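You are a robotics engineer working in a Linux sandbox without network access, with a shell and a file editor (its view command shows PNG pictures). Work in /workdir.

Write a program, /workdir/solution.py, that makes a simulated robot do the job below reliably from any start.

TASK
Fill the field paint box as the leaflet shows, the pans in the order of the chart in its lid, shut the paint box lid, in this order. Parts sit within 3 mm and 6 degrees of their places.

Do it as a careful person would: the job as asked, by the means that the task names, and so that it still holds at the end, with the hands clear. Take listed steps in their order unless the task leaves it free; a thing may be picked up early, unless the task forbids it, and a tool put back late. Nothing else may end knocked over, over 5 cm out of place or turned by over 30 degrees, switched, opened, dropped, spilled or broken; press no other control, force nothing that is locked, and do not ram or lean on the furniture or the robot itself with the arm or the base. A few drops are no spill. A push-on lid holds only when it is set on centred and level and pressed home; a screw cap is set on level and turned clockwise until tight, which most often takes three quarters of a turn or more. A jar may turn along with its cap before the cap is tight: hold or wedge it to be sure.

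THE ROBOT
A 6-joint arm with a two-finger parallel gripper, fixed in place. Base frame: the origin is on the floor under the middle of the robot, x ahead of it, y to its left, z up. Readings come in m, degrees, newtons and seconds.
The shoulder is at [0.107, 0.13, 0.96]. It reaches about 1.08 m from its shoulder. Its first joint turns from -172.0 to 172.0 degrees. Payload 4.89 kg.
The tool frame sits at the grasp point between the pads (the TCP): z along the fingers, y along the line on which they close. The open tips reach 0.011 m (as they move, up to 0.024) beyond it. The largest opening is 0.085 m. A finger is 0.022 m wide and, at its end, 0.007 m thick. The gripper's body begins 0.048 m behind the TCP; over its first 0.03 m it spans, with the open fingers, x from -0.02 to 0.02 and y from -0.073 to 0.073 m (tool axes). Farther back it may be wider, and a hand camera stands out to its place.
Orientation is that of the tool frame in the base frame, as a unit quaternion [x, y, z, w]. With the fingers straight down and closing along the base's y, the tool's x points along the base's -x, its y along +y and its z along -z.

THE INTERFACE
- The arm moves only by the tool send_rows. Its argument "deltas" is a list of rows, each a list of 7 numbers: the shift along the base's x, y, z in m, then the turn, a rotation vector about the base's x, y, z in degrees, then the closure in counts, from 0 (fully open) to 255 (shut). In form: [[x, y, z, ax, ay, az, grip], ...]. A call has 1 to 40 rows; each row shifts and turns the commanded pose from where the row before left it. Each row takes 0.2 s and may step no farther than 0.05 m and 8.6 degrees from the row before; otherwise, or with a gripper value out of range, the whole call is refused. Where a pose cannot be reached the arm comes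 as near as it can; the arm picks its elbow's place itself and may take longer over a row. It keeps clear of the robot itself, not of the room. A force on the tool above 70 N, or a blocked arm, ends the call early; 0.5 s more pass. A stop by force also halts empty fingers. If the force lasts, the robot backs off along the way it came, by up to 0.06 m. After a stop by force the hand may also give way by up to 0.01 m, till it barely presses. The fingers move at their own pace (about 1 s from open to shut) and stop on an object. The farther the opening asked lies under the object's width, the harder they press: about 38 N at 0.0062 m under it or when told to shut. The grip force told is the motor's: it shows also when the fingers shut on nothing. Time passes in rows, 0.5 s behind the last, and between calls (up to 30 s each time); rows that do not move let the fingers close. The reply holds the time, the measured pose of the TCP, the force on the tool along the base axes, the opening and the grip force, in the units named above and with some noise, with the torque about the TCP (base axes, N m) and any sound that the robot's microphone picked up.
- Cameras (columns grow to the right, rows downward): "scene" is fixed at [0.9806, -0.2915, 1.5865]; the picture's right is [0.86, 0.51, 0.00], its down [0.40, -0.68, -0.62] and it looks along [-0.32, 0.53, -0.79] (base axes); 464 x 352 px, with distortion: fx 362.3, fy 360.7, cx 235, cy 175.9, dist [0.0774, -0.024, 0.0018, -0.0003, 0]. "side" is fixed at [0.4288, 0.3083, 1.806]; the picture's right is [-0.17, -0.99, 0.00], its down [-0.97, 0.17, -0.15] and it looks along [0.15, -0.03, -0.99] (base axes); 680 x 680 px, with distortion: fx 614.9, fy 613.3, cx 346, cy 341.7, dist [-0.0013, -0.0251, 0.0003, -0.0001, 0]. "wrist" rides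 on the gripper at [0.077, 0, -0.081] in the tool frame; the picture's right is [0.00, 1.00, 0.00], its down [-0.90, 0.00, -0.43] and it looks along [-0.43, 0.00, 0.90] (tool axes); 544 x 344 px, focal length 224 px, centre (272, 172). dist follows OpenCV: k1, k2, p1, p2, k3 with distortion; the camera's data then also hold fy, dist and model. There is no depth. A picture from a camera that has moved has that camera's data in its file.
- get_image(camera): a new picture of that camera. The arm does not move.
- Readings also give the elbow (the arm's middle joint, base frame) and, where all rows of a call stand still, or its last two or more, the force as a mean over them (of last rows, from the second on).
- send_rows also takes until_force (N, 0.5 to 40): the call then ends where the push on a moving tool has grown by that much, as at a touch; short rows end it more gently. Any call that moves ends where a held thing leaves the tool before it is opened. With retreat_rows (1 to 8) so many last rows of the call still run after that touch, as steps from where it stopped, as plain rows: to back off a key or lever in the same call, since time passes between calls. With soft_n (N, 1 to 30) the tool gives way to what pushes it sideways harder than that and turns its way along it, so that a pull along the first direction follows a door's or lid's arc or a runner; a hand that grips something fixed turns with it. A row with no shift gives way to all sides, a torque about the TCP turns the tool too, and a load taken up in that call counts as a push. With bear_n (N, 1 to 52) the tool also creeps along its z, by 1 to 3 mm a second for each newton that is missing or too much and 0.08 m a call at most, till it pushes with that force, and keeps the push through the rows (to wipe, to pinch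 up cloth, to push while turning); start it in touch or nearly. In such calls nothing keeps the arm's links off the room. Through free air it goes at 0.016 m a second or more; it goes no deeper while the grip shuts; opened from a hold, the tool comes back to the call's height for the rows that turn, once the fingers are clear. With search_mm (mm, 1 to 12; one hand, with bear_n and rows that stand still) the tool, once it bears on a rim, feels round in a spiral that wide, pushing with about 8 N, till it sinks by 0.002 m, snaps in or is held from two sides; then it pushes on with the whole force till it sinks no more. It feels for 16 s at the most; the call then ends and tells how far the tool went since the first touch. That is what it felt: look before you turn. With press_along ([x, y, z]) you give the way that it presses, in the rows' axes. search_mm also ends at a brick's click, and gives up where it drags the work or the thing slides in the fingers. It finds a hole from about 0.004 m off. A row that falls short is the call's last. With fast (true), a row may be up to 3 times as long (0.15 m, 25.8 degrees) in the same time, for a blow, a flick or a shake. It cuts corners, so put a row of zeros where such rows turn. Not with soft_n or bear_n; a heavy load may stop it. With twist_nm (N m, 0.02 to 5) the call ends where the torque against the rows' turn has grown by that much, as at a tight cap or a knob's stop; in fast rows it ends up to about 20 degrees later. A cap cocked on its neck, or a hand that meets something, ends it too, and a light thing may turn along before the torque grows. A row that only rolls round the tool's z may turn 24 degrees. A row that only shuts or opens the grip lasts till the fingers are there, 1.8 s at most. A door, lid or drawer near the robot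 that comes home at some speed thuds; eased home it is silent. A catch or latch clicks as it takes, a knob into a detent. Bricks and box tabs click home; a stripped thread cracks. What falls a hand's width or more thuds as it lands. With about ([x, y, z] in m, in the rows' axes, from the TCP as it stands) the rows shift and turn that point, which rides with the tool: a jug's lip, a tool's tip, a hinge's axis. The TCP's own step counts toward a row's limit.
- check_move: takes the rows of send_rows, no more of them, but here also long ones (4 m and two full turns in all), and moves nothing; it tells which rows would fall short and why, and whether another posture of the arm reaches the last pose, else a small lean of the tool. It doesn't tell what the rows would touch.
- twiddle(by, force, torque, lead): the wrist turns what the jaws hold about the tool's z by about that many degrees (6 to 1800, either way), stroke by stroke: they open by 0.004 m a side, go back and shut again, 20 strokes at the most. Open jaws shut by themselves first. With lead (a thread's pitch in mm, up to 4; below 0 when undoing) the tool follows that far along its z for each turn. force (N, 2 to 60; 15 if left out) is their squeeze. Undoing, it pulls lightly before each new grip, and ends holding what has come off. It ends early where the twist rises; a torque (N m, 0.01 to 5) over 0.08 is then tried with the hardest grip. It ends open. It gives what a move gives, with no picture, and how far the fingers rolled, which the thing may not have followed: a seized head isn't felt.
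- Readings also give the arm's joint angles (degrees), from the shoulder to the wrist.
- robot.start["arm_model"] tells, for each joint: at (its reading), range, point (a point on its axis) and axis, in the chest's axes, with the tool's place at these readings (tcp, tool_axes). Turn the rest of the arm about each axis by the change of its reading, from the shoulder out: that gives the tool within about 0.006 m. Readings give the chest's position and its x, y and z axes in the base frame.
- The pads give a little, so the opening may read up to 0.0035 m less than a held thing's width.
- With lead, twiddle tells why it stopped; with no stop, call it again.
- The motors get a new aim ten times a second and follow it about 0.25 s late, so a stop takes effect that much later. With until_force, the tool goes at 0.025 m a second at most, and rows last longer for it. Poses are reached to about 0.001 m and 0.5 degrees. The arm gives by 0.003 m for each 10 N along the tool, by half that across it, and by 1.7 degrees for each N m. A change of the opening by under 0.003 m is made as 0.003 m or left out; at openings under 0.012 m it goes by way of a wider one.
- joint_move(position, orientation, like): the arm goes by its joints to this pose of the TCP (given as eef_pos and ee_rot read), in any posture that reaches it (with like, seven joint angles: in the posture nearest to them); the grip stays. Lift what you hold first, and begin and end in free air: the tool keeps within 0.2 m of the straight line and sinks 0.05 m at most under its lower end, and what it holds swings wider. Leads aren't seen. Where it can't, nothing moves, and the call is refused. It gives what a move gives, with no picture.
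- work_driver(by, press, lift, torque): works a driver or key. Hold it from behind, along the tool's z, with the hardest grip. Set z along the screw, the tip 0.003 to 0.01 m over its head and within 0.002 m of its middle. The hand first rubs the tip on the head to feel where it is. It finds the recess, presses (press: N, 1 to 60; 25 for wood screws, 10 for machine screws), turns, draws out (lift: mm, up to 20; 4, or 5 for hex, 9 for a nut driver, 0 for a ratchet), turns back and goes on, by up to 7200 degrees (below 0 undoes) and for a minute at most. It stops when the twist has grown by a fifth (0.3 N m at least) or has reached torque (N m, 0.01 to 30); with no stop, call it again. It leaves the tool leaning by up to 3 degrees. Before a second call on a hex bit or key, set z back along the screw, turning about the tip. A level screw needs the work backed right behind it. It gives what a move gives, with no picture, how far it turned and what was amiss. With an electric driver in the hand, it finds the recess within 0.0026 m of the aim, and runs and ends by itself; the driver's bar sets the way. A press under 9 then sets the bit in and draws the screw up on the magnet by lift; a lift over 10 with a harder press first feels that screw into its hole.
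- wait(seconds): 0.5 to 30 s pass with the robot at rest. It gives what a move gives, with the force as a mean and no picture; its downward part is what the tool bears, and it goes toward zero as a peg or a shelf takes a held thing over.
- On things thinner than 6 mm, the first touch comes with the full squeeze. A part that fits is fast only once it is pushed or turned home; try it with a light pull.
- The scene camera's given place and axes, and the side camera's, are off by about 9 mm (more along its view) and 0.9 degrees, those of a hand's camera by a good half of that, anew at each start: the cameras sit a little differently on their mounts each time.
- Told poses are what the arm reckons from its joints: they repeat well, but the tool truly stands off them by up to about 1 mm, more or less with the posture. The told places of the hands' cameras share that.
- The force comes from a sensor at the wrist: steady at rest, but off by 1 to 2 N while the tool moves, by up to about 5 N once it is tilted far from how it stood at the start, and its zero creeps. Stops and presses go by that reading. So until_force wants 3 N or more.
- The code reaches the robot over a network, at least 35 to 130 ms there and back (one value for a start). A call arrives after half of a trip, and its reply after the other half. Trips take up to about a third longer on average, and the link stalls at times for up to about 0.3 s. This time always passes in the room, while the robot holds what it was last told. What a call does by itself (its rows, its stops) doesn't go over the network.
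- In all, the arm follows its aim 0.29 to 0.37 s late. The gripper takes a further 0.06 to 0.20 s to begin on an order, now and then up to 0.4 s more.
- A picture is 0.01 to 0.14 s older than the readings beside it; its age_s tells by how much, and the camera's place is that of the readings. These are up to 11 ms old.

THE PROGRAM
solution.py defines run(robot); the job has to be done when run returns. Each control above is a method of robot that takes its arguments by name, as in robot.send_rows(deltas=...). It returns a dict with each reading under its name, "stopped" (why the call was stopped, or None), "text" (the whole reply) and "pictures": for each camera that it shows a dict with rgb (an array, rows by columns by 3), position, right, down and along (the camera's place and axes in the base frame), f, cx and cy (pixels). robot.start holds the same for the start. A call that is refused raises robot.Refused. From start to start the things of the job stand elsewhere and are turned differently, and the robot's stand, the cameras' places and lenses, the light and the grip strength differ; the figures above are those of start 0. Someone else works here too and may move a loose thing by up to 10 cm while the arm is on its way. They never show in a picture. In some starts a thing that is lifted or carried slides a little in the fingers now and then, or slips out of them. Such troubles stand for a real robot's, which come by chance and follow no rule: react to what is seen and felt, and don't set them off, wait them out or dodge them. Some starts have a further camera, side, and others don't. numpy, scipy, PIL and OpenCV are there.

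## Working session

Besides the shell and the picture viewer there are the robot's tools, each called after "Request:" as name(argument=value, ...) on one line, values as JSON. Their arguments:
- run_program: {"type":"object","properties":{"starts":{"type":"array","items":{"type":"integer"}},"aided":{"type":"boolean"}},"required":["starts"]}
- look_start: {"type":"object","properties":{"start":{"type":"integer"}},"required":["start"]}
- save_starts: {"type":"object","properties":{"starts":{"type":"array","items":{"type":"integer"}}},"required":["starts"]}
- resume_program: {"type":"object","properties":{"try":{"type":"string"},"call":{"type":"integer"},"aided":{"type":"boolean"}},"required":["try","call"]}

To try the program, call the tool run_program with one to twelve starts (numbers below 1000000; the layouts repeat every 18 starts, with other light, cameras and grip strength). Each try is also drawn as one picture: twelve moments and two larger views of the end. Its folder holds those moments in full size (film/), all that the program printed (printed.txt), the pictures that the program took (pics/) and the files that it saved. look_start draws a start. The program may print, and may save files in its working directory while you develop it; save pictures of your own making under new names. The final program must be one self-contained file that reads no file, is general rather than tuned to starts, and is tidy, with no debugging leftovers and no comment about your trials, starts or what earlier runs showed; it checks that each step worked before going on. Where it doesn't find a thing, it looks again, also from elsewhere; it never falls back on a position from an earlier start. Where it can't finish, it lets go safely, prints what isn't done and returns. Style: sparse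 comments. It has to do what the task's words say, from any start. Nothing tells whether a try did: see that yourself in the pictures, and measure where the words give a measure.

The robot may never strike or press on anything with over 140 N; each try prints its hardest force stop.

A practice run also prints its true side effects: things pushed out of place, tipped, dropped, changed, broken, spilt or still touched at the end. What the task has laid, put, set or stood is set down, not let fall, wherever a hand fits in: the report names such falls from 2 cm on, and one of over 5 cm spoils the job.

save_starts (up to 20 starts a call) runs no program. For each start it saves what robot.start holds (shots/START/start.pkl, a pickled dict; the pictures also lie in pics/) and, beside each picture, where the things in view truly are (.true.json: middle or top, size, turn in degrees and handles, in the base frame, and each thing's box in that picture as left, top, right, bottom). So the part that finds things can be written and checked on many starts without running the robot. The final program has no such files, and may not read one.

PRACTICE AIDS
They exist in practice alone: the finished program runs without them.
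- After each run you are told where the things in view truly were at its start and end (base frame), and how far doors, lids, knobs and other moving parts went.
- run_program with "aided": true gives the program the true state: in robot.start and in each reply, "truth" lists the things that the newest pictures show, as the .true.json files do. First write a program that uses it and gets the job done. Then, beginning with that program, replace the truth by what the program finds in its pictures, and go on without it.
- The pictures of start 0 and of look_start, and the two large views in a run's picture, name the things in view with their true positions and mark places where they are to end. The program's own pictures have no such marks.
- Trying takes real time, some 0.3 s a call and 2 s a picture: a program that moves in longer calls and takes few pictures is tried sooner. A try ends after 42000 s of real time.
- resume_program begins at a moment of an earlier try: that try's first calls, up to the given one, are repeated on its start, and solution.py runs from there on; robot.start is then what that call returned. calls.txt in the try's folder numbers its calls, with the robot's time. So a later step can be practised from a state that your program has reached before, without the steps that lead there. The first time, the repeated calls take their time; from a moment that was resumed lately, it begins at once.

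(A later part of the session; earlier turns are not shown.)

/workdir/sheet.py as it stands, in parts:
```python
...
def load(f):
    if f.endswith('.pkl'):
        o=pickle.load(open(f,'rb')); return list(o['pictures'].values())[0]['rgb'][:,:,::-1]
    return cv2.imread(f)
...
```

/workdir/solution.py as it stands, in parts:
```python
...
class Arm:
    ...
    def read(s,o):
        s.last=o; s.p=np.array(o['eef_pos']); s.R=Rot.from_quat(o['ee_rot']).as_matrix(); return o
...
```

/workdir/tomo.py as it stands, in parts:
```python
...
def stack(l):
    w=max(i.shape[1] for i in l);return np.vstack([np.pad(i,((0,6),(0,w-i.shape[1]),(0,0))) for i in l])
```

View /workdir/v/a.png

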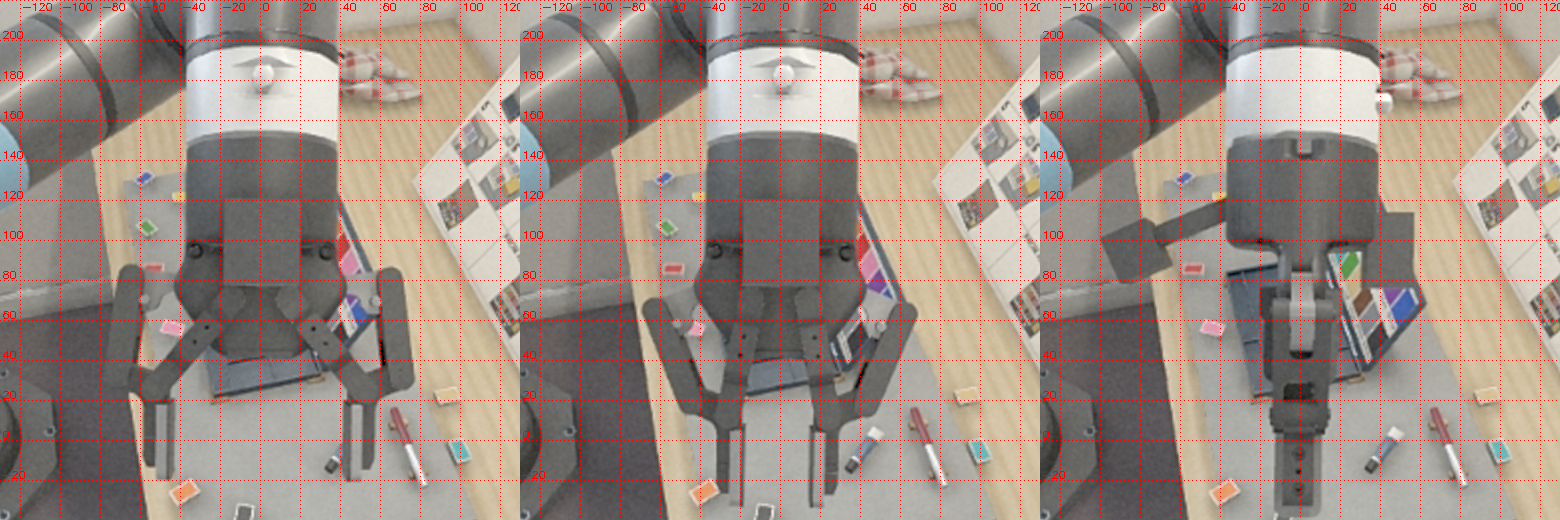

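```bash
cd /workdir; mkdir -p src
cat > src/p1_base.py <<'E'
"""Fill the field paint box as its leaflet shows, then shut the lid.

Lengths are in mm and angles in degrees. The work frame lies under the middle
of the box, on the mat: x to the right, y towards the hinge, z up.
"""
import itertools

import cv2
import numpy as np
from scipy import ndimage
from scipy.optimize import linear_sum_assignment
from scipy.spatial.transform import Rotation

X, Y, Z = np.eye(3)
norm = np.linalg.norm


class Trouble(Exception):
    """A step did not work out."""


# ---------------------------------------------------------------- geometry

def shift(x=0.0, y=0.0, z=0.0):
    T = np.eye(4)
    T[:3, 3] = x, y, z
    return T


def turn(axis, degrees=1.0):
    T = np.eye(4)
    T[:3, :3] = cv2.Rodrigues(np.radians(degrees) * np.asarray(axis, float))[0]
    return T


def frame(origin, x, y, z):
    T = shift(*origin)
    T[:3, :3] = np.column_stack([x, y, z])
    return T


def twist(v):
    return shift(*v[:3]) @ turn(v[3:6])


def inv(T):
    return frame(-T[:3, 3] @ T[:3, :3], *T[:3, :3])


def apply(T, points):
    return np.asarray(points, float) @ T[:3, :3].T + T[:3, 3]


def unit(v):
    return v / (norm(v, axis=-1, keepdims=True) + 1e-12)


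def rotvec(T):
    return Rotation.from_matrix(T[:3, :3]).as_rotvec(degrees=True)


def bearing(v):
    return np.degrees(np.arctan2(v[1], v[0]))


def between(a, b):
    return np.degrees(np.arccos(np.clip(unit(a) @ unit(b), -1, 1)))


def wrap(angle, period=360.0):
    return (angle + period / 2) % period - period / 2


def flat(x, y, z, yaw):
    return shift(x, y, z) @ turn(Z, yaw)


def swing(a, b):
    """The shortest turn that takes direction a to b."""
    return turn(unit(np.cross(a, b)), between(a, b))


class Block:
    """A cuboid solid."""

    def __init__(self, T, half):
        self.T, self.half = T, np.asarray(half, float)

    @classmethod
    def span(cls, xs, ys, zs):
        low, high = np.sort([xs, ys, zs]).T
        return cls(shift(*(low + high) / 2), (high - low) / 2)

    def moved(self, T):
        return Block(T @ self.T, self.half)

    def grown(self, by):
        return Block(self.T, self.half + by)

    def corners(self):
        return apply(self.T, self.half * list(itertools.product((-1, 1), repeat=3)))

    def skin(self, step):
        ticks = [np.linspace(-h, h, int(np.ceil(2 * h / step)) + 1) for h in self.half]
        grid = np.stack(np.meshgrid(*ticks), -1).reshape(-1, 3)
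        return apply(self.T, grid[(abs(grid) > self.half - 1e-6).any(1)])

    def distance(self, points):
        d = abs(apply(inv(self.T), points)) - self.half
        return norm(np.maximum(d, 0), axis=-1) + np.minimum(d.max(-1), 0)

    def hides(self, points, eye):
        back = inv(self.T)
        start = apply(back, points)
        way = unit(apply(back, eye) - start) + 1e-9
        a, b = (-self.half - start) / way, (self.half - start) / way
        enter, leave = np.minimum(a, b).max(1), np.maximum(a, b).min(1)
        return leave > np.maximum(enter, 0) + 0.6


def moved(blocks, T):
    return [b.moved(T) for b in blocks]


class Shape:
    """Points along a thing's edges, each with its tangent, the way to its
    darker side, the normal of its face and whether that contrast is certain."""

    def __init__(self, edges, blocks=()):
        rows = np.vstack(edges)
        self.points, self.along, self.out, self.normal = np.split(rows[:, :12], 4, axis=1)
        self.signed = rows[:, 12] > 0
        self.blocks = list(blocks)


def edge(a, b, out, normal=Z, signed=True, step=3.0, trim=1.5):
    a, b = np.asarray(a, float), np.asarray(b, float)
    length = norm(b - a)
    s = np.linspace(trim, length - trim, max(2, round(length / step)))[:, None]
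    rest = np.r_[unit(b - a), out, normal, signed]
    return np.hstack([a + s * unit(b - a), np.tile(rest, (len(s), 1))])


def outline(T, hx, hy, bright=True, **options):
    """The edges of a rectangle that is brighter, or darker, than its surround."""
    x, y, z, c = T[:3].T
    sign = 1 if bright else -1
    return [edge(c + s * h * u - k * v, c + s * h * u + k * v, sign * s * u, z, **options)
            for u, h, v, k in ((x, hx, y, hy), (y, hy, x, hx)) for s in (-1, 1)]


def ring(radius, z, bright=True, signed=True, count=40):
    a = np.linspace(0, 2 * np.pi, count, endpoint=False)
    radial = np.column_stack([np.cos(a), np.sin(a), 0 * a])
    return np.hstack([radius * radial + z * Z, np.cross(Z, radial), radial * (1 if bright else -1),
                      np.tile(np.r_[Z, signed], (count, 1))])

E
cat > src/p2_parts.py <<'E'

# ---------------------------------------------------------------- the parts

BOX_X, BOX_Y, BOX_TOP, WALL, BOX_FLOOR = 108.0, 74.0, 15.0, 3.0, 2.0
DIVIDER_TOP = 10.0
SIDE_DIVIDER, FRONT_DIVIDER, CUP_DIVIDER, TUBE_DIVIDER = 60.0, -48.5, 11.0, 18.5
LID_DEPTH, CHART_DEPTH, LID_OPEN = 11.0, 8.3, 115.0
SWATCHES = np.array([[(column - 2.5) * 33.3, -rise, CHART_DEPTH]
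                     for rise in (109.4, 42.4) for column in range(6)])
SWATCH_HALF = (14.6, 22.0)

HOLDER_HALF = (81.0, 58.0)
PLATE, CELL_TOP, RIB_TOP, RIB_HALF = 2.0, 7.0, 18.0, (35.0, 2.0)
CELL_HALF = (10.75, 15.75)
CELLS = np.array([[(column - 2.5) * 26.0, y] for y in (29.75, -29.75) for column in range(6)])

PAN_HALF = np.array([10.0, 15.0, 6.0])
PAN_RIM = 1.5


def lid_pose(angle):
    """The lid's frame: on the hinge, and in line with the box's when shut."""
    return shift(0, BOX_Y, BOX_TOP) @ turn(X, -angle)


def box_shape():
    ix, iy = BOX_X - WALL, BOX_Y - WALL
    walls = [Block.span((s * ix, s * BOX_X), (-BOX_Y, BOX_Y), (0, BOX_TOP)) for s in (-1, 1)]
    walls += [Block.span((-BOX_X, BOX_X), (s * iy, s * BOX_Y), (0, BOX_TOP)) for s in (-1, 1)]
    height = (0, DIVIDER_TOP)
    dividers = [
        Block.span((-ix, ix), (FRONT_DIVIDER - 1.5, FRONT_DIVIDER + 1.5), height),
        Block.span((SIDE_DIVIDER - 1.5, SIDE_DIVIDER + 1.5), (FRONT_DIVIDER, iy), height),
        Block.span((SIDE_DIVIDER, ix), (CUP_DIVIDER - 1.5, CUP_DIVIDER + 1.5), height),
        Block.span((TUBE_DIVIDER - 1.5, TUBE_DIVIDER + 1.5), (-iy, FRONT_DIVIDER), height)]
    top = shift(z=BOX_TOP)
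    edges = outline(top, BOX_X, BOX_Y, signed=False, step=6)[:3]
    edges += outline(top, ix, iy, signed=False, step=6)
    for d in dividers:
        sides = outline(d.T @ shift(z=d.half[2]), *d.half[:2], signed=False, step=6, trim=5)
        edges += sides[:2] if d.half[0] < d.half[1] else sides[2:]
    floor = Block.span((-BOX_X, BOX_X), (-BOX_Y, BOX_Y), (0, BOX_FLOOR))
    return Shape(edges, walls + dividers + [floor])


def lid_shape():
    ix, length, depth = BOX_X - WALL, 2 * BOX_Y, (0, LID_DEPTH)
    blocks = [Block.span((-BOX_X, BOX_X), (-length, 0), (CHART_DEPTH, LID_DEPTH))]
    blocks += [Block.span((s * ix, s * BOX_X), (-length, 0), depth) for s in (-1, 1)]
    blocks += [Block.span((-BOX_X, BOX_X), ys, depth) for ys in ((-WALL, 0), (-length, WALL - length))]
    edges = [e for s in SWATCHES
             for e in outline(shift(*s) @ turn(X, 180), *SWATCH_HALF, bright=False, step=7, trim=4)]
    return Shape(edges, blocks)


def holder_shape():
    (hx, hy), (cx, cy) = HOLDER_HALF, CELL_HALF
    height = (0, CELL_TOP)
    blocks = [Block.span((-hx, hx), (-hy, hy), (0, PLATE)),
              Block(shift(z=RIB_TOP / 2), (*RIB_HALF, RIB_TOP / 2))]
    edges = outline(shift(z=PLATE), hx, hy, step=6)[2:]
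    edges += outline(shift(z=RIB_TOP), *RIB_HALF, signed=False, step=5)[2:]
    for x, y in CELLS:
        edges += outline(shift(x, y, CELL_TOP), cx, cy, bright=False, step=5, trim=3)
    for y in CELLS[::6, 1]:
        edges += outline(shift(0, y, CELL_TOP), CELLS[5, 0] + cx + WALL, cy + WALL, step=6, trim=3)
        blocks += [Block.span((-hx, hx), (y + s * cy, y + s * (cy + WALL)), height) for s in (-1, 1)]
        blocks += [Block.span((x - 2.25, x + 2.25), (y - cy, y + cy), height) for x in 26.0 * np.arange(-3, 4)]
    return Shape(edges, blocks)


def pan_shape():
    top = shift(z=PAN_HALF[2])
    edges = outline(top, *PAN_HALF[:2], step=2.2, trim=2)
    edges += outline(top, *PAN_HALF[:2] - PAN_RIM, bright=False, step=2.2, trim=2)
    return Shape(edges, [Block(np.eye(4), PAN_HALF)])


BOX, LID, HOLDER, PAN = box_shape(), lid_shape(), holder_shape(), pan_shape()


# ---------------------------------------------------------------- the hand

PAD_HALF, PAD_THICK, PAD_LENGTH, WIDEST = 11.0, 7.5, 37.5, 85.0
CAMERA_AT = np.array([77.0, 0.0, -81.0])


def tip_reach(gap):
    """How far the finger tips stand out beyond the TCP."""
    return np.sqrt(57.5 ** 2 - (gap / 2 - 5.5) ** 2) - 33.0


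def finger_blocks(gap):
    h, tip = gap / 2, tip_reach(gap)
    heel = np.array([0, h + 26, tip - 52])
    knuckle = np.array([0, 58.0 + 0.06 * gap, -68 - 0.2 * gap])
    blocks = []
    for s in (-1, 1):
        side = np.array([1, s, 1])
        bar = unit((heel - knuckle) * side)
        blocks += [
            Block.span((-PAD_HALF, PAD_HALF), (s * h, s * (h + PAD_THICK)), (tip - PAD_LENGTH, tip)),
            Block.span((-8, 8), (s * h, s * (h + 13.5)), (tip - 45, tip - 6)),
            Block.span((-15, 15), (s * h, s * (h + 30)), (tip - 60, tip - 40)),
            Block(frame((heel + knuckle) * side / 2, X, np.cross(bar, X), bar),
                  (19, 7.5, norm(heel - knuckle) / 2 + 6))]
    return blocks


def finger_shape(gap):
    tip = tip_reach(gap)
    edges = []
    for s in (-1, 1):
        y = s * gap / 2
        edges += [edge((PAD_HALF, y, tip), (PAD_HALF, y + s * PAD_THICK, tip), -Z, X, step=1, trim=1.2),
                  edge((PAD_HALF, y, tip), (-PAD_HALF, y, tip), -Z, -s * Y, step=2.5, trim=3),
                  edge((-PAD_HALF, y, tip), (-PAD_HALF, y, tip - PAD_LENGTH), X, -s * Y, step=4, trim=4)]
    return Shape(edges)

E
cat > src/p3_vision.py <<'E'

# ---------------------------------------------------------------- pictures

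class Rig:
    """What all views share: the work frame and the hand camera's true mounting."""

    def __init__(self):
        self.work = np.eye(4)
        self.mount = np.eye(4)


class View:
    """A picture. For the hand camera, tool is the TCP's pose in the base frame."""

    def __init__(self, picture, rig, gap=None):
        self.rig, self.gap, self.rgb = rig, gap, picture["rgb"]
        self.grey = cv2.GaussianBlur(self.rgb.astype(np.float32).mean(2), (0, 0), 0.6)
        self.focal = np.array([picture["f"], picture.get("fy", picture["f"])])
        self.centre = np.array([picture["cx"], picture["cy"]])
        self.dist = np.array(picture.get("dist", np.zeros(5)), float)
        u, _, v = np.linalg.svd([picture["right"], picture["down"], picture["along"]])
        self.told = frame(1000 * np.asarray(picture["position"]), *(u @ v))
        self.tool = None
        self.blind = np.zeros(self.grey.shape, np.uint8)

    def held_by(self, tool):
        self.tool = tool
        to_camera = inv(self.told @ self.rig.mount) @ tool
        for block in finger_blocks(self.gap):
            corners = apply(to_camera, block.grown(0.8).corners())
            if corners[:, 2].min() > 5:
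                cv2.fillConvexPoly(self.blind, cv2.convexHull(np.int32(self.pixels(corners).round())), 1)
        self.blind = cv2.dilate(self.blind, np.ones((3, 3), np.uint8))
        return self

    @property
    def pose(self):
        told = self.told if self.tool is None else self.told @ self.rig.mount
        return inv(self.rig.work) @ told

    @property
    def eye(self):
        return self.pose[:3, 3]

    def pixels(self, points):
        """Where points, given in the camera's frame, lie in the picture."""
        p = points[..., :2] / np.maximum(points[..., 2:], 1.0)
        if self.dist.any():
            r2 = np.minimum((p ** 2).sum(-1, keepdims=True), 2.0)
            p = p * (1 + self.dist[0] * r2 + self.dist[1] * r2 ** 2)
        return p * self.focal + self.centre

    def project(self, points):
        return self.pixels(apply(inv(self.pose), points))

    def rays(self, pixels):
        p = (np.asarray(pixels, float).reshape(-1, 2) - self.centre) / self.focal
        p = cv2.undistortPoints(p[:, None], np.eye(3), self.dist)[:, 0]
        return np.column_stack([p, np.ones(len(p))]) @ self.pose[:3, :3].T

    def on_level(self, pixels, z):
        rays = self.rays(pixels)
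        return self.eye + rays * (z - self.eye[2]) / rays[:, 2:]

    def shows(self, pixels, fingers=True, margin=3):
        height, width = self.grey.shape
        u, v = np.moveaxis(pixels, -1, 0)
        inside = (u > margin) & (v > margin) & (u < width - 1 - margin) & (v < height - 1 - margin)
        if fingers:
            inside &= self.blind[np.int32(v * inside + 0.5), np.int32(u * inside + 0.5)] == 0
        return inside

    def sees(self, points, blocks=()):
        points = np.asarray(points, float).reshape(-1, 3)
        seen = self.shows(self.project(points))
        for block in blocks:
            seen &= ~block.hides(points, self.eye)
        return seen

    def colours(self, points):
        u, v = np.float32(self.project(np.reshape(points, (-1, 1, 3)))).T
        return cv2.remap(self.rgb, u, v, cv2.INTER_LINEAR)[0].astype(float)


class Sighting:
    """A shape's edges as matched in one view, for a pose in the camera's frame."""

    def __init__(self, view, shape, T, reach, blocks=(), fingers=True):
        points, eye = shape.points, inv(T)[:3, 3]
        at = view.pixels(apply(T, points))
        keep = view.shows(at, fingers, reach + 2)
        keep &= (unit(eye - points) * shape.normal).sum(1) > 0.12
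        for block in [*shape.blocks, *blocks]:
            keep[keep] = ~block.hides(points[keep], eye)
        self.view, self.points, at = view, points[keep], at[keep]
        along = unit(view.pixels(apply(T, self.points + 0.1 * shape.along[keep])) - at)
        out = view.pixels(apply(T, self.points + 0.1 * shape.out[keep])) - at
        self.normal = unit(out - along * (out * along).sum(1, keepdims=True))

        steps = np.arange(-reach - 1, reach + 1.01, 0.5)
        line = at[:, None] + steps[:, None] * self.normal[:, None]
        profile = sum(ndimage.map_coordinates(view.grey, (line + k * along[:, None]).T[::-1], order=1).T
                      for k in (-1, 0, 1)) / 3
        slope = profile[:, :-2] - profile[:, 2:]
        slope = np.where(shape.signed[keep, None], slope, abs(slope))
        left, middle, right = slope[:, :-2], slope[:, 1:-1], slope[:, 2:]
        steps = steps[2:-2]
        merit = np.where((middle >= left) & (middle > right), np.sqrt(np.maximum(middle, 0)), 0)
        best = np.arange(len(at)), (merit * np.exp(-0.5 * (steps / reach) ** 2)).argmax(1)
        bend = np.maximum(2 * middle[best] - left[best] - right[best], 1e-6)
        offset = steps[best[1]] + np.clip(0.25 * (right[best] - left[best]) / bend, -0.5, 0.5)
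        self.target = at + offset[:, None] * self.normal
        self.contrast = merit[best] ** 2 / (profile.mean(1) + 15)
        self.weight = np.clip((self.contrast - 0.006) / 0.03, 0, 1)

    def errors(self, T):
        return ((self.view.pixels(apply(T, self.points)) - self.target) * self.normal).sum(1)

    def agrees(self, T):
        return self.weight * (abs(self.errors(T)) < 0.9)


def align(place, items, slack, reaches=(5, 3, 2)):
    """Find the values x for which shapes, posed by place(x), lie on their edges.

    items holds the other arguments of a Sighting for each of these poses; slack
    is how far each value may be from 0. Also gives how well each item agrees.
    """
    slack = np.asarray(slack, float)
    x = np.zeros(len(slack))
    for reach in reaches:
        sightings = [Sighting(item[0], item[1], T, reach, *item[2:]) for item, T in zip(items, place(x))]

        def errors(values):
            return np.concatenate([s.errors(T) for s, T in zip(sightings, place(values))])

        weight, r = np.concatenate([s.weight for s in sightings]), errors(x)
        J = np.column_stack([(errors(x + 1e-3 * d) - r) / 1e-3 for d in np.eye(len(x))])
        step = np.zeros(len(x))
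        for scale in np.geomspace(reach / 2, max(0.3, reach / 8), 6):
            w = weight / (1 + ((r + J @ step) / scale) ** 2) / scale
            step = -np.linalg.solve((J.T * w) @ J + np.diag(slack ** -2), (J.T * w) @ r + x / slack ** 2)
        x += step
    return x, [s.agrees(T) for s, T in zip(sightings, place(x))]


def share(agreements, least=12):
    """The part of the visible edge points that was found in place."""
    return sum(a.sum() for a in agreements) / max(least, sum(len(a) for a in agreements))

E
cat > dev.py <<'E'
import glob,os,pickle,json,re
for f in sorted(glob.glob('/workdir/src/p*.py')): exec(compile(open(f).read(),f,'exec'))
np.set_printoptions(precision=2,suppress=True,linewidth=160)
def wrist_view(pic,rig,gap=85.1,nominal=None):
    v=View(pic,rig,gap); return v.held_by(v.told@inv(NOMINAL))
_s=pickle.load(open('/workdir/shots/0/start.pkl','rb'))
a=np.radians(25.5)
NOMINAL=frame(CAMERA_AT,Y,[-np.cos(a),0,-np.sin(a)],[-np.sin(a),0,np.cos(a)])
def draw(view,shape,T,img,sc,col=(0,255,0),blocks=()):
    s=Sighting(view,shape,inv(view.pose)@T,2,blocks); Tc=inv(view.pose)@T
    for u,ok in zip(view.pixels(apply(Tc,s.points)),s.agrees(Tc)):
        cv2.circle(img,tuple(np.int32((u+0.5)*sc)),1,col if ok>0.3 else (0,0,255),-1)
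E
python3 -c "
from dev import *
L=[]
for i in range(18):
    s=pickle.load(open(f'shots/{i}/start.pkl','rb'));v=View(s['pictures']['wrist'],Rig())
    T=shift(*np.array(s['eef_pos'])*1000);T[:3,:3]=Rotation.from_quat(s['ee_rot']).as_matrix()
    D=inv(NOMINAL)@inv(T)@v.told;L.append(np.r_[(inv(T)@v.told)[:3,3],rotvec(D),v.focal[0]])
print(np.mean(L,0),np.std(L,0))
"
```

```text
[ 76.8    0.17 -80.92   0.04  -0.     0.   223.9 ] [0.62 0.75 0.14 0.05 0.05 0.06 0.  ]
```

```bash
cd /workdir; python3 -c "
from dev import *
for i in range(8):
    s=pickle.load(open(f'shots/{i}/start.pkl','rb'));v=View(s['pictures']['wrist'],Rig())
    T=shift(*np.array(s['eef_pos'])*1000);T[:3,:3]=Rotation.from_quat(s['ee_rot']).as_matrix()
    m=s['arm_model'];T2=shift(*(np.array(m['tcp'])+s['chest position'])*1000);T2[:3,:3]=np.array(m['tool_axes']).T
    print(i,(inv(T)@v.told)[:3,3],(inv(T2)@v.told)[:3,3],T2[:3,3]-T[:3,3],rotvec(inv(NOMINAL)@inv(T2)@v.told))
import ast
L=[l for l in open('runs/004_start0/printed.txt') if l.startswith('go')]
for k,n in zip(range(1,12),['b%d'%i for i in range(10)]):
    a=re.findall(r'\[([^\]]*)\]',L[k]);p=np.array(a[0].split(),float)*1000+np.array(a[1].split(),float)
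    v=View(pickle.load(open(f'runs/004_start0/{n}.pkl','rb'))['pictures']['wrist'],Rig())
    R=(v.told@inv(NOMINAL))[:3,:3];print(n,R.T@(v.told[:3,3]-p))
"
```

```text
0 [ 76.34  -0.05 -80.85] [ 76.23  -0.3  -80.86] [-0.1  0.3  0. ] [ 0.04  0.04 -0.02]
1 [ 76.56  -1.06 -80.75] [ 76.37  -1.16 -80.53] [-0.1  0.1  0.3] [ 0.05 -0.01  0.07]
2 [ 76.9   0.7 -81. ] [ 76.8    0.81 -80.8 ] [-0.1 -0.1  0.2] [ 0.03  0.06 -0.04]
3 [ 77.96   0.   -80.84] [ 77.94   0.07 -81.07] [ 0.   0.  -0.2] [ 0.02 -0.06 -0.07]
4 [ 76.2   -1.26 -80.6 ] [ 76.04  -1.08 -80.76] [-0.2 -0.1 -0.2] [ 0.09 -0.08  0.01]
5 [ 75.68  -0.11 -80.9 ] [ 76.03  -0.28 -80.86] [0.3 0.1 0. ] [ 0.07 -0.05 -0.06]
6 [ 77.4   -0.09 -81.  ] [ 77.33  -0.27 -80.97] [-0.1  0.1  0. ] [ 0.1   0.07 -0.05]
7 [ 76.1    0.35 -81.  ] [ 76.13   0.21 -80.97] [0.  0.1 0. ] [0.03 0.01 0.  ]
b0 [ 76.85  -0.4  -80.93]
b1 [ 76.16  -0.31 -81.  ]
b2 [ 76.13  -0.49 -81.03]
b3 [ 76.29  -0.35 -80.71]
b4 [ 76.67  -0.5  -80.89]
b5 [ 76.49  -0.57 -80.44]
b6 [ 76.4    0.16 -80.8 ]
b7 [ 76.29   0.72 -80.87]
b8 [ 76.33   0.74 -80.8 ]
b9 [ 76.1    0.78 -80.81]
```

```bash
cd /workdir; cat > cal0.py <<'E'
from dev import *
import sys
L=[l for l in open('runs/004_start0/printed.txt') if l.startswith('go')]
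seq=[None]+['b%d'%i for i in range(10)]+[None]+['b%d'%i for i in range(10,16)]+[None]+['h%d'%i for i in range(7)]+['l0','l1','l2','l3',None,'h7','h8','h9',None,'l4','l5',None,None,None,'t0','t1','t2']
def load(use_eef):
    rig=Rig();V={}
    rig.work=flat(578,479,751.5,-45)@shift(235.5,-118.6,0)
    he=np.load('he0.npy');rig.mount=twist(np.r_[he[:3]*1000,np.degrees(he[3:6])])
    for l,n in zip(L,seq):
        if n is None: continue
        a=re.findall(r'\[([^\]]*)\]',l);p=np.array(a[0].split(),float)*1000+np.array(a[1].split(),float)
        v=View(pickle.load(open(f'runs/004_start0/{n}.pkl','rb'))['pictures']['wrist'],rig,85.1)
        tool=v.told@inv(NOMINAL); v.delta=p-tool[:3,3]
        if use_eef: tool[:3,3]=p; v.told=tool@NOMINAL
        V[n]=v.held_by(tool)
    return rig,V
H0=shift(-235.5,118.6,8)
if __name__=='__main__':
  for use in (0,1):
    rig,V=load(use)
    B=[V[n] for n in V if n[0]=='b' or n in('l0','l3')];Hs=[V[n] for n in V if n[0]=='h' or n in ('l0','l1','l2','l4')]
    items=[(v,BOX) for v in B]+[(v,LID) for v in B]+[(v,HOLDER) for v in Hs]
    def place(x):
        M=inv(twist(x[:6]));b=flat(*x[6:10]);l=b@lid_pose(115+x[10]);h=H0@flat(*x[11:15])
        return [M@inv(v.pose)@T for vs,T in ((B,b),(B,l),(Hs,h)) for v in vs]
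    x,ag=align(place,items,[5,5,5,1,1,1,5,5,5,1,3,5,5,5,1],(3,2,2))
    print(use,x,share(ag[:len(B)]),share(ag[len(B):2*len(B)]),share(ag[2*len(B):]))
    rig.mount=rig.mount@twist(x[:6]);print('mount',rig.mount[:3,3],rotvec(rig.mount))
    h=H0@flat(*x[11:15]);print('holder base',(rig.work@h)[:3,3])
    for n in V:
        if V[n] in Hs:
            y,_=align(lambda y:[inv(V[n].pose)@h@flat(*y)],[(V[n],HOLDER)],[3,3,3,1],(2,2));print(n,y,V[n].delta)
  print({n:V[n].delta for n in ['b0','b2','b7','b11','b15','t0','t2']})
E
python3 cal0.py
```

```text
0 [-0.21  0.11  0.31  0.08  0.   -0.07  0.4  -0.49 -0.11  0.05 -0.02  0.82  0.73 -0.1   0.04] 0.6992768 0.743599 0.78642154
mount [-5.34 -5.14  4.39] [-0.21 -0.18  0.64]
holder base [579.09 478.94 759.4 ]
h0 [-0.09 -0.84  0.51 -0.02] [-0.65 -0.08  0.  ]
h1 [-0.03 -0.37  0.43 -0.03] [-1.09 -0.29  0.07]
h2 [-0.   -0.2   0.11 -0.07] [-1.05 -0.22  0.28]
h3 [ 0.15 -0.01  0.23  0.  ] [-0.92 -0.03  0.26]
h4 [-0.66  0.1   0.06 -0.1 ] [-1.04 -0.14 -0.04]
h5 [-0.23  0.01  0.26 -0.04] [-1.04 -0.08  0.03]
h6 [-0.11 -0.27  0.19 -0.01] [-0.71 -0.03  0.14]
l0 [ 0.01  0.22 -0.1  -0.05] [-0.95 -0.43  0.36]
l1 [ 0.28  0.09 -0.28 -0.06] [-0.74 -0.17  0.26]
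l2 [ 0.11  0.45 -0.11 -0.2 ] [-0.68 -0.37  0.18]
h7 [-0.02 -0.09 -0.07  0.01] [-0.6  -0.02  0.08]
h8 [ 0.2   0.28  0.67 -0.01] [-0.74  0.07 -0.17]
h9 [-0.04  0.2   0.53  0.03] [-0.58 -0.05 -0.13]
l4 [ 0.05  0.4   0.23 -0.04] [-0.86 -0.16  0.21]
1 [-0.23  0.53 -0.33  0.09  0.03 -0.09 -0.13 -1.01  0.74  0.1  -0.04  0.27  0.1   0.65  0.05] 0.72896475 0.75093454 0.7860309
mount [-5.37 -4.71  3.75] [-0.2  -0.15  0.63]
holder base [578.26 478.88 760.15]
h0 [-0.04 -0.77  0.49 -0.01] [-0.65 -0.08  0.  ]
h1 [-0.13 -0.65  0.48 -0.03] [-1.09 -0.29  0.07]
h2 [-0.11 -0.4   0.38 -0.06] [-1.05 -0.22  0.28]
h3 [0.01 0.02 0.49 0.01] [-0.92 -0.03  0.26]
h4 [-0.67  0.   -0.01 -0.09] [-1.04 -0.14 -0.04]
h5 [-0.28 -0.08  0.27 -0.03] [-1.04 -0.08  0.03]
h6 [ 0.03 -0.11  0.33  0.  ] [-0.71 -0.03  0.14]
l0 [-0.15 -0.11  0.2  -0.03] [-0.95 -0.43  0.36]
l1 [ 0.08  0.1  -0.12 -0.04] [-0.74 -0.17  0.26]
l2 [ 0.19  0.51 -0.06 -0.17] [-0.68 -0.37  0.18]
h7 [ 0.04  0.05 -0.    0.02] [-0.6  -0.02  0.08]
h8 [ 0.22  0.35  0.47 -0.01] [-0.74  0.07 -0.17]
h9 [0.18 0.29 0.37 0.03] [-0.58 -0.05 -0.13]
l4 [ 0.15  0.22  0.41 -0.03] [-0.86 -0.16  0.21]
{'b0': array([-0.4 ,  0.17,  0.03]), 'b2': array([-0.96, -0.27, -0.02]), 'b7': array([-1.01, -0.01,  0.13]), 'b11': array([-0.78, -0.1 , -0.05]), 'b15': array([-0.66, -0.1 ,  0.18]), 't0': array([-0.92, -0.13, -0.01]), 't2': array([-0.52,  0.19,  0.14])}
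```

```bash
cd /workdir; cat > cal1.py <<'E'
from cal0 import *
import scipy.sparse as sp
rig,V=load(1)
rig.mount=twist([-5.37,-4.71,3.75,-.2,-.15,.63])
B=[V[n] for n in V if n[0]=='b' or n in('l0','l3')];Hs=[V[n] for n in V if n[0]=='h' or n in ('l0','l1','l2','l4')]
AV=list(V.values())
F=finger_shape(85.1)
items=[(v,BOX) for v in B]+[(v,LID) for v in B]+[(v,HOLDER) for v in Hs]
def place(x):
    M=inv(twist(x[:6]));b=flat(*x[6:10]);l=b@lid_pose(115+x[10]);h=H0@flat(*x[11:15])
    return [M@inv(v.pose)@T for vs,T in ((B,b),(B,l),(Hs,h)) for v in vs]
x,ag=align(place,items,[5,5,5,1,1,1,5,5,5,1,3,5,5,5,1],(3,2,2))
def ids(s):
    d=np.r_[True,(abs(np.diff(np.c_[s.along,s.out],axis=0)).sum(1)>1e-6)|(norm(np.cross(np.diff(s.points,axis=0),s.along[1:]),axis=1)>1e-3)|(norm(np.diff(s.points,axis=0),axis=1)>9)]
    return np.cumsum(d)-1
shapes=[BOX,LID,HOLDER];base={};n=15+3+6*len(AV);key={}
eid={}
for s in shapes:
    e=[]
    for p,a,o in zip(s.points,s.along,s.out):
        ax=int(abs(o).argmax());k=(shapes.index(s),'xyz'[ax],round(p[ax],2),round(p[2],1))
        kz=(shapes.index(s),'z',round(p[2],1))
        e.append((key.setdefault(k,len(key)),key.setdefault(kz,len(key)),ax))
    eid[id(s)]=np.array(e)
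N=n+len(key)+1
z=np.zeros(N);z[:15]=x
S=[Sighting(it[0],it[1],T,2) for it,T in zip(items,place(x))]
idx=[np.array([np.argmin(norm(it[1].points-p,axis=1)) for p in s.points],int) for s,it in zip(S,items)]
def res(z):
    out=[]
    for s,it,T,ix in zip(S,items,place(z[:15]),idx):
        e=eid[id(it[1])][ix];P=s.points.copy();k=np.arange(len(P))
        P[k,e[:,2]]+=z[n+e[:,0]];P[:,2]+=z[n+e[:,1]]
        j=18+6*AV.index(it[0]);c=apply(twist(z[j:j+6])@T,P)
        u=c[:,:2]/c[:,2:]*(it[0].focal+z[15])+it[0].centre+z[16:18]
        out.append(((u-s.target)*s.normal).sum(1)+z[-1]*it[1].signed[ix])
    return np.concatenate(out)
r=res(z);J=np.column_stack([(res(z+1e-3*d)-r)/1e-3 for d in np.eye(N)])
sl=np.r_[[5,5,5,1,1,1,5,5,5,1,3,5,5,5,1],[3,3,3],np.tile([.15,.15,.15,.03,.03,.03],len(AV)),np.ones(len(key))*0.5,0.5]
W=np.concatenate([s.weight for s in S]);st=np.zeros(N)
for sc in (1,.7,.5,.3,.25,.25,.25):
    w=W/(1+((r+J@st)/sc)**2)/sc**2/8
    st=-np.linalg.solve((J.T*w)@J+np.diag(sl**-2.),(J.T*w)@r+np.r_[np.zeros(15),z[15:]]/sl**2)
z+=st;print(z[:18],'bias',z[-1],'med',np.median(abs(res(z))))
print('mount',(rig.mount@twist(z[:6]))[:3,3],rotvec(rig.mount@twist(z[:6])))
print('views',z[18:n].reshape(-1,6).std(0))
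for i in range(3):
    for ax in 'xyz': print(i,ax,' '.join('%s->%.2f'%(k[2],k[2]+z[n+j]) for k,j in sorted(key.items(),key=lambda t:str(t[0][:2])+'%08.2f'%(t[0][2]+500)) if k[0]==i and k[1]==ax))
rig.mount=rig.mount@twist(z[:6])
for v in AV: v.centre=v.centre+z[16:18]; v.focal=v.focal+z[15]
C=[v for v in AV]
y,ag=align(lambda y:[inv(NOMINAL@rig.mount)@shift(*y)]*len(C),[(v,F,(),False) for v in C],[3,3,3],(4,2,2));print('finger offset',y,share(ag))
for g,gap in((80,58.3),(160,32.3),(200,18.5)):
    v=wrist_view(pickle.load(open(f'runs/003_start0/g{g}.pkl','rb'))['pictures']['wrist'],rig,gap);v.centre=v.centre+z[16:18]; v.focal=v.focal+z[15]
    y,ag=align(lambda y:[inv(NOMINAL@rig.mount)@shift(*y)],[(v,finger_shape(gap),(),False)],[3,3,3],(4,2,2));print('finger offset',y,share(ag))
E
python3 cal1.py
```

```text
[-0.13 -0.45  0.47  0.1  -0.07  0.05 -0.13 -0.85  0.36  0.02 -0.05  0.35  0.04  0.11  0.   -0.54 -0.41 -0.75] bias 0.340103847921069 med 0.20213457309446303
mount [-5.49 -5.16  4.22] [-0.1  -0.22  0.68]
views [0.05 0.08 0.06 0.01 0.01 0.01]
0 x -108.0->-107.97 -105.0->-104.96 17.0->17.04 20.0->20.05 58.5->58.23 61.5->61.06 105.0->105.21 108.0->108.20
0 y -74.0->-74.48 -71.0->-71.57 -50.0->-49.69 -47.0->-46.84 9.5->10.32 12.5->12.99 71.0->70.61
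0 z 10.0->10.05 15.0->15.12
1 x -97.85->-97.92 -68.65->-67.58 -64.55->-64.74 -35.35->-34.41 -31.25->-31.80 -2.05->-1.31 2.05->1.39 31.25->31.62 35.35->34.48 64.55->64.91 68.65->67.72 97.85->97.79
1 y -131.4->-131.78 -87.4->-86.65 -64.4->-64.91 -20.4->-19.95
1 z 8.3->8.06
2 x -78.75->-79.57 -75.75->-76.45 -54.25->-54.65 -49.75->-50.25 -28.25->-28.41 -23.75->-24.08 -2.25->-2.19 2.25->2.15 23.75->24.04 28.25->28.25 49.75->50.20 54.25->54.37 75.75->76.30 78.75->80.29
2 y -58.0->-57.78 -48.5->-48.30 -45.5->-45.89 -14.0->-14.09 -11.0->-11.80 -2.0->-1.94 2.0->1.89 11.0->11.82 14.0->14.05 45.5->45.97 48.5->48.19 58.0->57.88
2 z 2.0->2.30 7.0->7.10 18.0->17.60
finger offset [ 0.66  0.03 -0.45] 0.6569871
finger offset [ 1.05 -0.07 -0.04] 0.8050876
finger offset [-1.61  0.67 -0.16] 0.5294118
finger offset [ 1.14 -0.04  0.78] 0.6666667
```

```bash
cd /workdir; sed -i 's/self.centre = np.array(\[picture\["cx"\], picture\["cy"\]\])/self.centre = np.array([picture["cx"], picture["cy"]]) - 0.5/' src/p3_vision.py
for g in 1.0 1.6 2.2; do echo G $g; sed -i -E "s/self.grey = cv2.GaussianBlur\(.*/self.grey = cv2.GaussianBlur((255 * (np.float32(self.rgb) \/ 255) ** $g).mean(2), (0, 0), 0.6)/" src/p3_vision.py; python3 cal1.py; done
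```

```text
G 1.0
[-0.14 -0.47  0.46  0.09 -0.07  0.05 -0.13 -0.85  0.35  0.02 -0.01  0.35  0.04  0.1   0.01 -0.51  0.06 -0.25] bias 0.3426247195142817 med 0.20012184919092968
mount [-5.5  -5.18  4.21] [-0.11 -0.22  0.68]
views [0.05 0.08 0.06 0.01 0.01 0.01]
0 x -108.0->-107.97 -105.0->-104.97 17.0->17.04 20.0->20.04 58.5->58.23 61.5->61.06 105.0->105.22 108.0->108.20
0 y -74.0->-74.48 -71.0->-71.57 -50.0->-49.68 -47.0->-46.84 9.5->10.33 12.5->12.98 71.0->70.62
0 z 10.0->10.05 15.0->15.11
1 x -97.85->-97.92 -68.65->-67.60 -64.55->-64.75 -35.35->-34.41 -31.25->-31.79 -2.05->-1.31 2.05->1.39 31.25->31.62 35.35->34.47 64.55->64.91 68.65->67.71 97.85->97.81
1 y -131.4->-131.78 -87.4->-86.66 -64.4->-64.91 -20.4->-19.96
1 z 8.3->8.04
2 x -78.75->-79.52 -75.75->-76.46 -54.25->-54.65 -49.75->-50.25 -28.25->-28.41 -23.75->-24.08 -2.25->-2.20 2.25->2.14 23.75->24.04 28.25->28.25 49.75->50.20 54.25->54.36 75.75->76.30 78.75->80.29
2 y -58.0->-57.78 -48.5->-48.30 -45.5->-45.89 -14.0->-14.09 -11.0->-11.80 -2.0->-1.94 2.0->1.89 11.0->11.82 14.0->14.05 45.5->45.97 48.5->48.19 58.0->57.88
2 z 2.0->2.30 7.0->7.10 18.0->17.60
finger offset [ 0.67  0.02 -0.44] 0.65698385
finger offset [ 1.06 -0.07 -0.03] 0.8050841
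finger offset [-1.65  0.67 -0.08] 0.5588235
finger offset [ 1.15 -0.04  0.78] 0.6666667
G 1.6
[-0.11 -0.42  0.47  0.1  -0.07  0.05 -0.13 -0.84  0.37  0.01 -0.11  0.32  0.03  0.15 -0.   -0.54  0.1  -0.18] bias 0.2222575082882095 med 0.19190406289412212
mount [-5.47 -5.13  4.22] [-0.1  -0.22  0.68]
views [0.05 0.08 0.06 0.01 0.01 0.01]
0 x -108.0->-107.98 -105.0->-105.04 17.0->17.15 20.0->19.97 58.5->58.31 61.5->61.00 105.0->105.30 108.0->108.21
0 y -74.0->-74.48 -71.0->-71.67 -50.0->-49.60 -47.0->-46.88 9.5->10.44 12.5->12.93 71.0->70.65
0 z 10.0->10.17 15.0->15.19
1 x -97.85->-97.94 -68.65->-67.63 -64.55->-64.78 -35.35->-34.36 -31.25->-31.75 -2.05->-1.34 2.05->1.35 31.25->31.65 35.35->34.48 64.55->64.90 68.65->67.61 97.85->97.88
1 y -131.4->-131.72 -87.4->-86.62 -64.4->-64.90 -20.4->-19.87
1 z 8.3->8.11
2 x -78.75->-79.86 -75.75->-76.42 -54.25->-54.66 -49.75->-50.20 -28.25->-28.41 -23.75->-24.01 -2.25->-2.18 2.25->2.18 23.75->24.05 28.25->28.31 49.75->50.21 54.25->54.43 75.75->76.33 78.75->80.24
2 y -58.0->-57.72 -48.5->-48.33 -45.5->-45.87 -14.0->-14.12 -11.0->-11.78 -2.0->-1.89 2.0->1.84 11.0->11.78 14.0->14.07 45.5->45.96 48.5->48.22 58.0->57.83
2 z 2.0->2.35 7.0->7.08 18.0->17.56
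finger offset [ 0.45  0.03 -0.24] 0.66402495
finger offset [ 0.83 -0.03  0.27] 0.8076923
finger offset [-1.56  0.57 -0.19] 0.5588235
finger offset [ 1.17 -0.13  0.81] 0.6609521
G 2.2
[-0.11 -0.41  0.41  0.1  -0.07  0.05 -0.13 -0.83  0.38  0.01 -0.14  0.31  0.02  0.17 -0.01 -0.44  0.11 -0.14] bias 0.14195357889322652 med 0.19118478461948035
mount [-5.48 -5.12  4.16] [-0.1  -0.22  0.68]
views [0.05 0.08 0.05 0.01 0.01 0.01]
0 x -108.0->-107.98 -105.0->-105.10 17.0->17.21 20.0->19.92 58.5->58.36 61.5->60.95 105.0->105.35 108.0->108.22
0 y -74.0->-74.48 -71.0->-71.73 -50.0->-49.55 -47.0->-46.91 9.5->10.48 12.5->12.93 71.0->70.67
0 z 10.0->10.22 15.0->15.26
1 x -97.85->-97.95 -68.65->-67.66 -64.55->-64.81 -35.35->-34.33 -31.25->-31.72 -2.05->-1.35 2.05->1.30 31.25->31.70 35.35->34.47 64.55->64.91 68.65->67.56 97.85->97.94
1 y -131.4->-131.70 -87.4->-86.57 -64.4->-64.91 -20.4->-19.82
1 z 8.3->8.15
2 x -78.75->-79.91 -75.75->-76.43 -54.25->-54.66 -49.75->-50.20 -28.25->-28.42 -23.75->-23.99 -2.25->-2.18 2.25->2.19 23.75->24.05 28.25->28.33 49.75->50.21 54.25->54.45 75.75->76.34 78.75->80.24
2 y -58.0->-57.67 -48.5->-48.35 -45.5->-45.87 -14.0->-14.13 -11.0->-11.77 -2.0->-1.85 2.0->1.79 11.0->11.77 14.0->14.07 45.5->45.95 48.5->48.25 58.0->57.80
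2 z 2.0->2.37 7.0->7.08 18.0->17.55
finger offset [ 0.31  0.04 -0.07] 0.6667891
finger offset [ 0.69 -0.01  0.5 ] 0.8027593
finger offset [-1.52  0.49 -0.22] 0.5568491
finger offset [ 1.21 -0.2   0.84] 0.69049215
```

```bash
cd /workdir; python3 - <<'E'
import re
s=open('src/p2_parts.py').read()
a=s.index('BOX_X, BOX_Y');b=s.index('PAN_HALF =')
s=s[:a]+'''BOX_X, BOX_Y, BOX_TOP, WALL, BOX_FLOOR = 108.25, 74.25, 15.5, 3.0, 2.5
DIVIDER_TOP, DIVIDER_HALF = 10.5, 1.25
SIDE_DIVIDER, FRONT_DIVIDER, CUP_DIVIDER, TUBE_DIVIDER = 59.8, -47.9, 12.2, 18.5
LID_DEPTH, CHART_DEPTH, LID_OPEN = 11.0, 8.15, 115.0
SWATCHES = np.array([[(column - 2.5) * 33.1, -rise, CHART_DEPTH]
                     for rise in (109.1, 42.3) for column in range(6)])
SWATCH_HALF = (15.05, 22.4)

HOLDER_HALF = (81.0, 58.0)
PLATE, CELL_TOP, RIB_TOP, RIB_HALF = 2.3, 7.0, 17.8, (35.0, 2.0)
CELL_HALF, CELL_WALL, PITCH = (11.0, 16.0), 2.2, 26.15
CELLS = np.array([[(column - 2.5) * PITCH, y] for y in (30.0, -30.0) for column in range(6)])

'''+s[b:]
s=s.replace('''        Block.span((-ix, ix), (FRONT_DIVIDER - 1.5, FRONT_DIVIDER + 1.5), height),
        Block.span((SIDE_DIVIDER - 1.5, SIDE_DIVIDER + 1.5), (FRONT_DIVIDER, iy), height),
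        Block.span((SIDE_DIVIDER, ix), (CUP_DIVIDER - 1.5, CUP_DIVIDER + 1.5), height),
        Block.span((TUBE_DIVIDER - 1.5, TUBE_DIVIDER + 1.5), (-iy, FRONT_DIVIDER), height)]''','''        Block.span((-ix, ix), FRONT_DIVIDER + thick, height),
        Block.span(SIDE_DIVIDER + thick, (FRONT_DIVIDER, iy), height),
        Block.span((SIDE_DIVIDER, ix), CUP_DIVIDER + thick, height),
        Block.span(TUBE_DIVIDER + thick, (-iy, FRONT_DIVIDER), height)]''').replace("    height = (0, DIVIDER_TOP)\n","    height, thick = (0, DIVIDER_TOP), np.array([-DIVIDER_HALF, DIVIDER_HALF])\n")
s=s.replace("CELLS[5, 0] + cx + WALL, cy + WALL, step=6","3 * PITCH + 2, cy + CELL_WALL, step=6").replace("(cy + WALL)), height)","(cy + CELL_WALL)), height)").replace("(x - 2.25, x + 2.25)","(x - 2, x + 2)").replace("26.0 * np.arange","PITCH * np.arange")
open('src/p2_parts.py','w').write(s)
s=open('src/p3_vision.py').read()
s=s.replace("self.contrast = merit[best] ** 2 / (profile.mean(1) + 15)","self.contrast = merit[best] ** 2 / (profile.mean(1) + 4)").replace("(self.contrast - 0.006) / 0.03","(self.contrast - 0.015) / 0.06")
open('src/p3_vision.py','w').write(s)
E
sed -i 's/751.5,-45)@shift(235.5,-118.6,0)/751.5,-45)@shift(235.4,-119.9,0)/; s/H0=shift(-235.5,118.6,8)/H0=shift(-235.1,119.9,8.2)/' cal0.py
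cat >> cal1.py <<'E'
out=[]
rig.mount=rig.mount
for n,sh,T in (('b2',BOX,flat(*z[6:10])),('b12',BOX,flat(*z[6:10])),('h2',HOLDER,H0@flat(*z[11:15])),('h5',HOLDER,H0@flat(*z[11:15]))):
    v=V[n];im=cv2.resize(v.rgb[:,:,::-1],None,fx=2.4,fy=2.4,interpolation=cv2.INTER_CUBIC);im[cv2.resize(v.blind,im.shape[1::-1])>0]//=2
    im[cv2.resize(v.blind,im.shape[1::-1])>0]+=np.uint8([40,0,0])
    draw(v,sh,T,im,2.4);out.append(im[100:800,200:1100])
cv2.imwrite('v/a.png',np.vstack([np.hstack(out[:2]),np.hstack(out[2:])]))
E
python3 cal1.py
```

```text
[-0.11 -0.49  0.4   0.08 -0.07  0.06 -0.    0.13 -0.07  0.   -0.09 -0.01  0.02 -0.19 -0.01 -0.39  0.1  -0.1 ] bias 0.19429686233185367 med 0.18300975644601875
mount [-5.47 -5.2   4.16] [-0.12 -0.22  0.69]
views [0.05 0.08 0.06 0.01 0.01 0.01]
0 x -108.25->-108.03 -105.25->-105.15 17.25->17.22 19.75->19.91 58.55->58.36 61.05->60.91 105.25->105.37 108.25->108.24
0 y -74.25->-74.19 -71.25->-71.43 -49.15->-49.16 -46.65->-46.60 10.95->10.98 13.45->13.59 71.25->71.03
0 z 10.5->10.58 15.5->15.62
1 x -97.8->-98.01 -97.8->-98.01 -67.7->-67.43 -67.7->-67.41 -64.7->-64.90 -64.7->-64.86 -34.6->-34.27 -34.6->-34.28 -31.6->-31.80 -31.6->-31.81 -1.5->-1.33 -1.5->-1.31 1.5->1.20 1.5->1.22 31.6->31.72 31.6->31.72 34.6->34.39 34.6->34.36 64.7->64.91 64.7->64.90 67.7->67.42 67.7->67.43 97.8->97.94 97.8->97.99
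1 y -131.5->-131.71 -86.7->-86.34 -64.7->-64.90 -19.9->-19.72
1 z 8.1->8.24 8.2->8.26
2 x -80.45->-80.61 -76.38->-76.51 -54.38->-54.64 -50.22->-50.24 -28.22->-28.38 -24.08->-24.03 -2.07->-2.13 2.07->2.19 24.08->24.14 28.22->28.35 50.22->50.32 54.38->54.50 76.38->76.48 80.45->80.55
2 y -58.0->-57.67 -48.2->-48.36 -46.0->-45.95 -14.0->-14.12 -11.8->-11.82 -2.0->-1.83 2.0->1.79 11.8->11.82 14.0->14.05 46.0->46.02 48.2->48.26 58.0->57.80
2 z 2.3->2.43 7.0->7.11 17.8->17.56
finger offset [ 0.36  0.03 -0.04] 0.65338206
finger offset [ 0.74 -0.02  0.55] 0.8055773
finger offset [-1.39  0.48 -0.2 ] 0.55499214
finger offset [ 1.26 -0.21  0.87] 0.67614305
```

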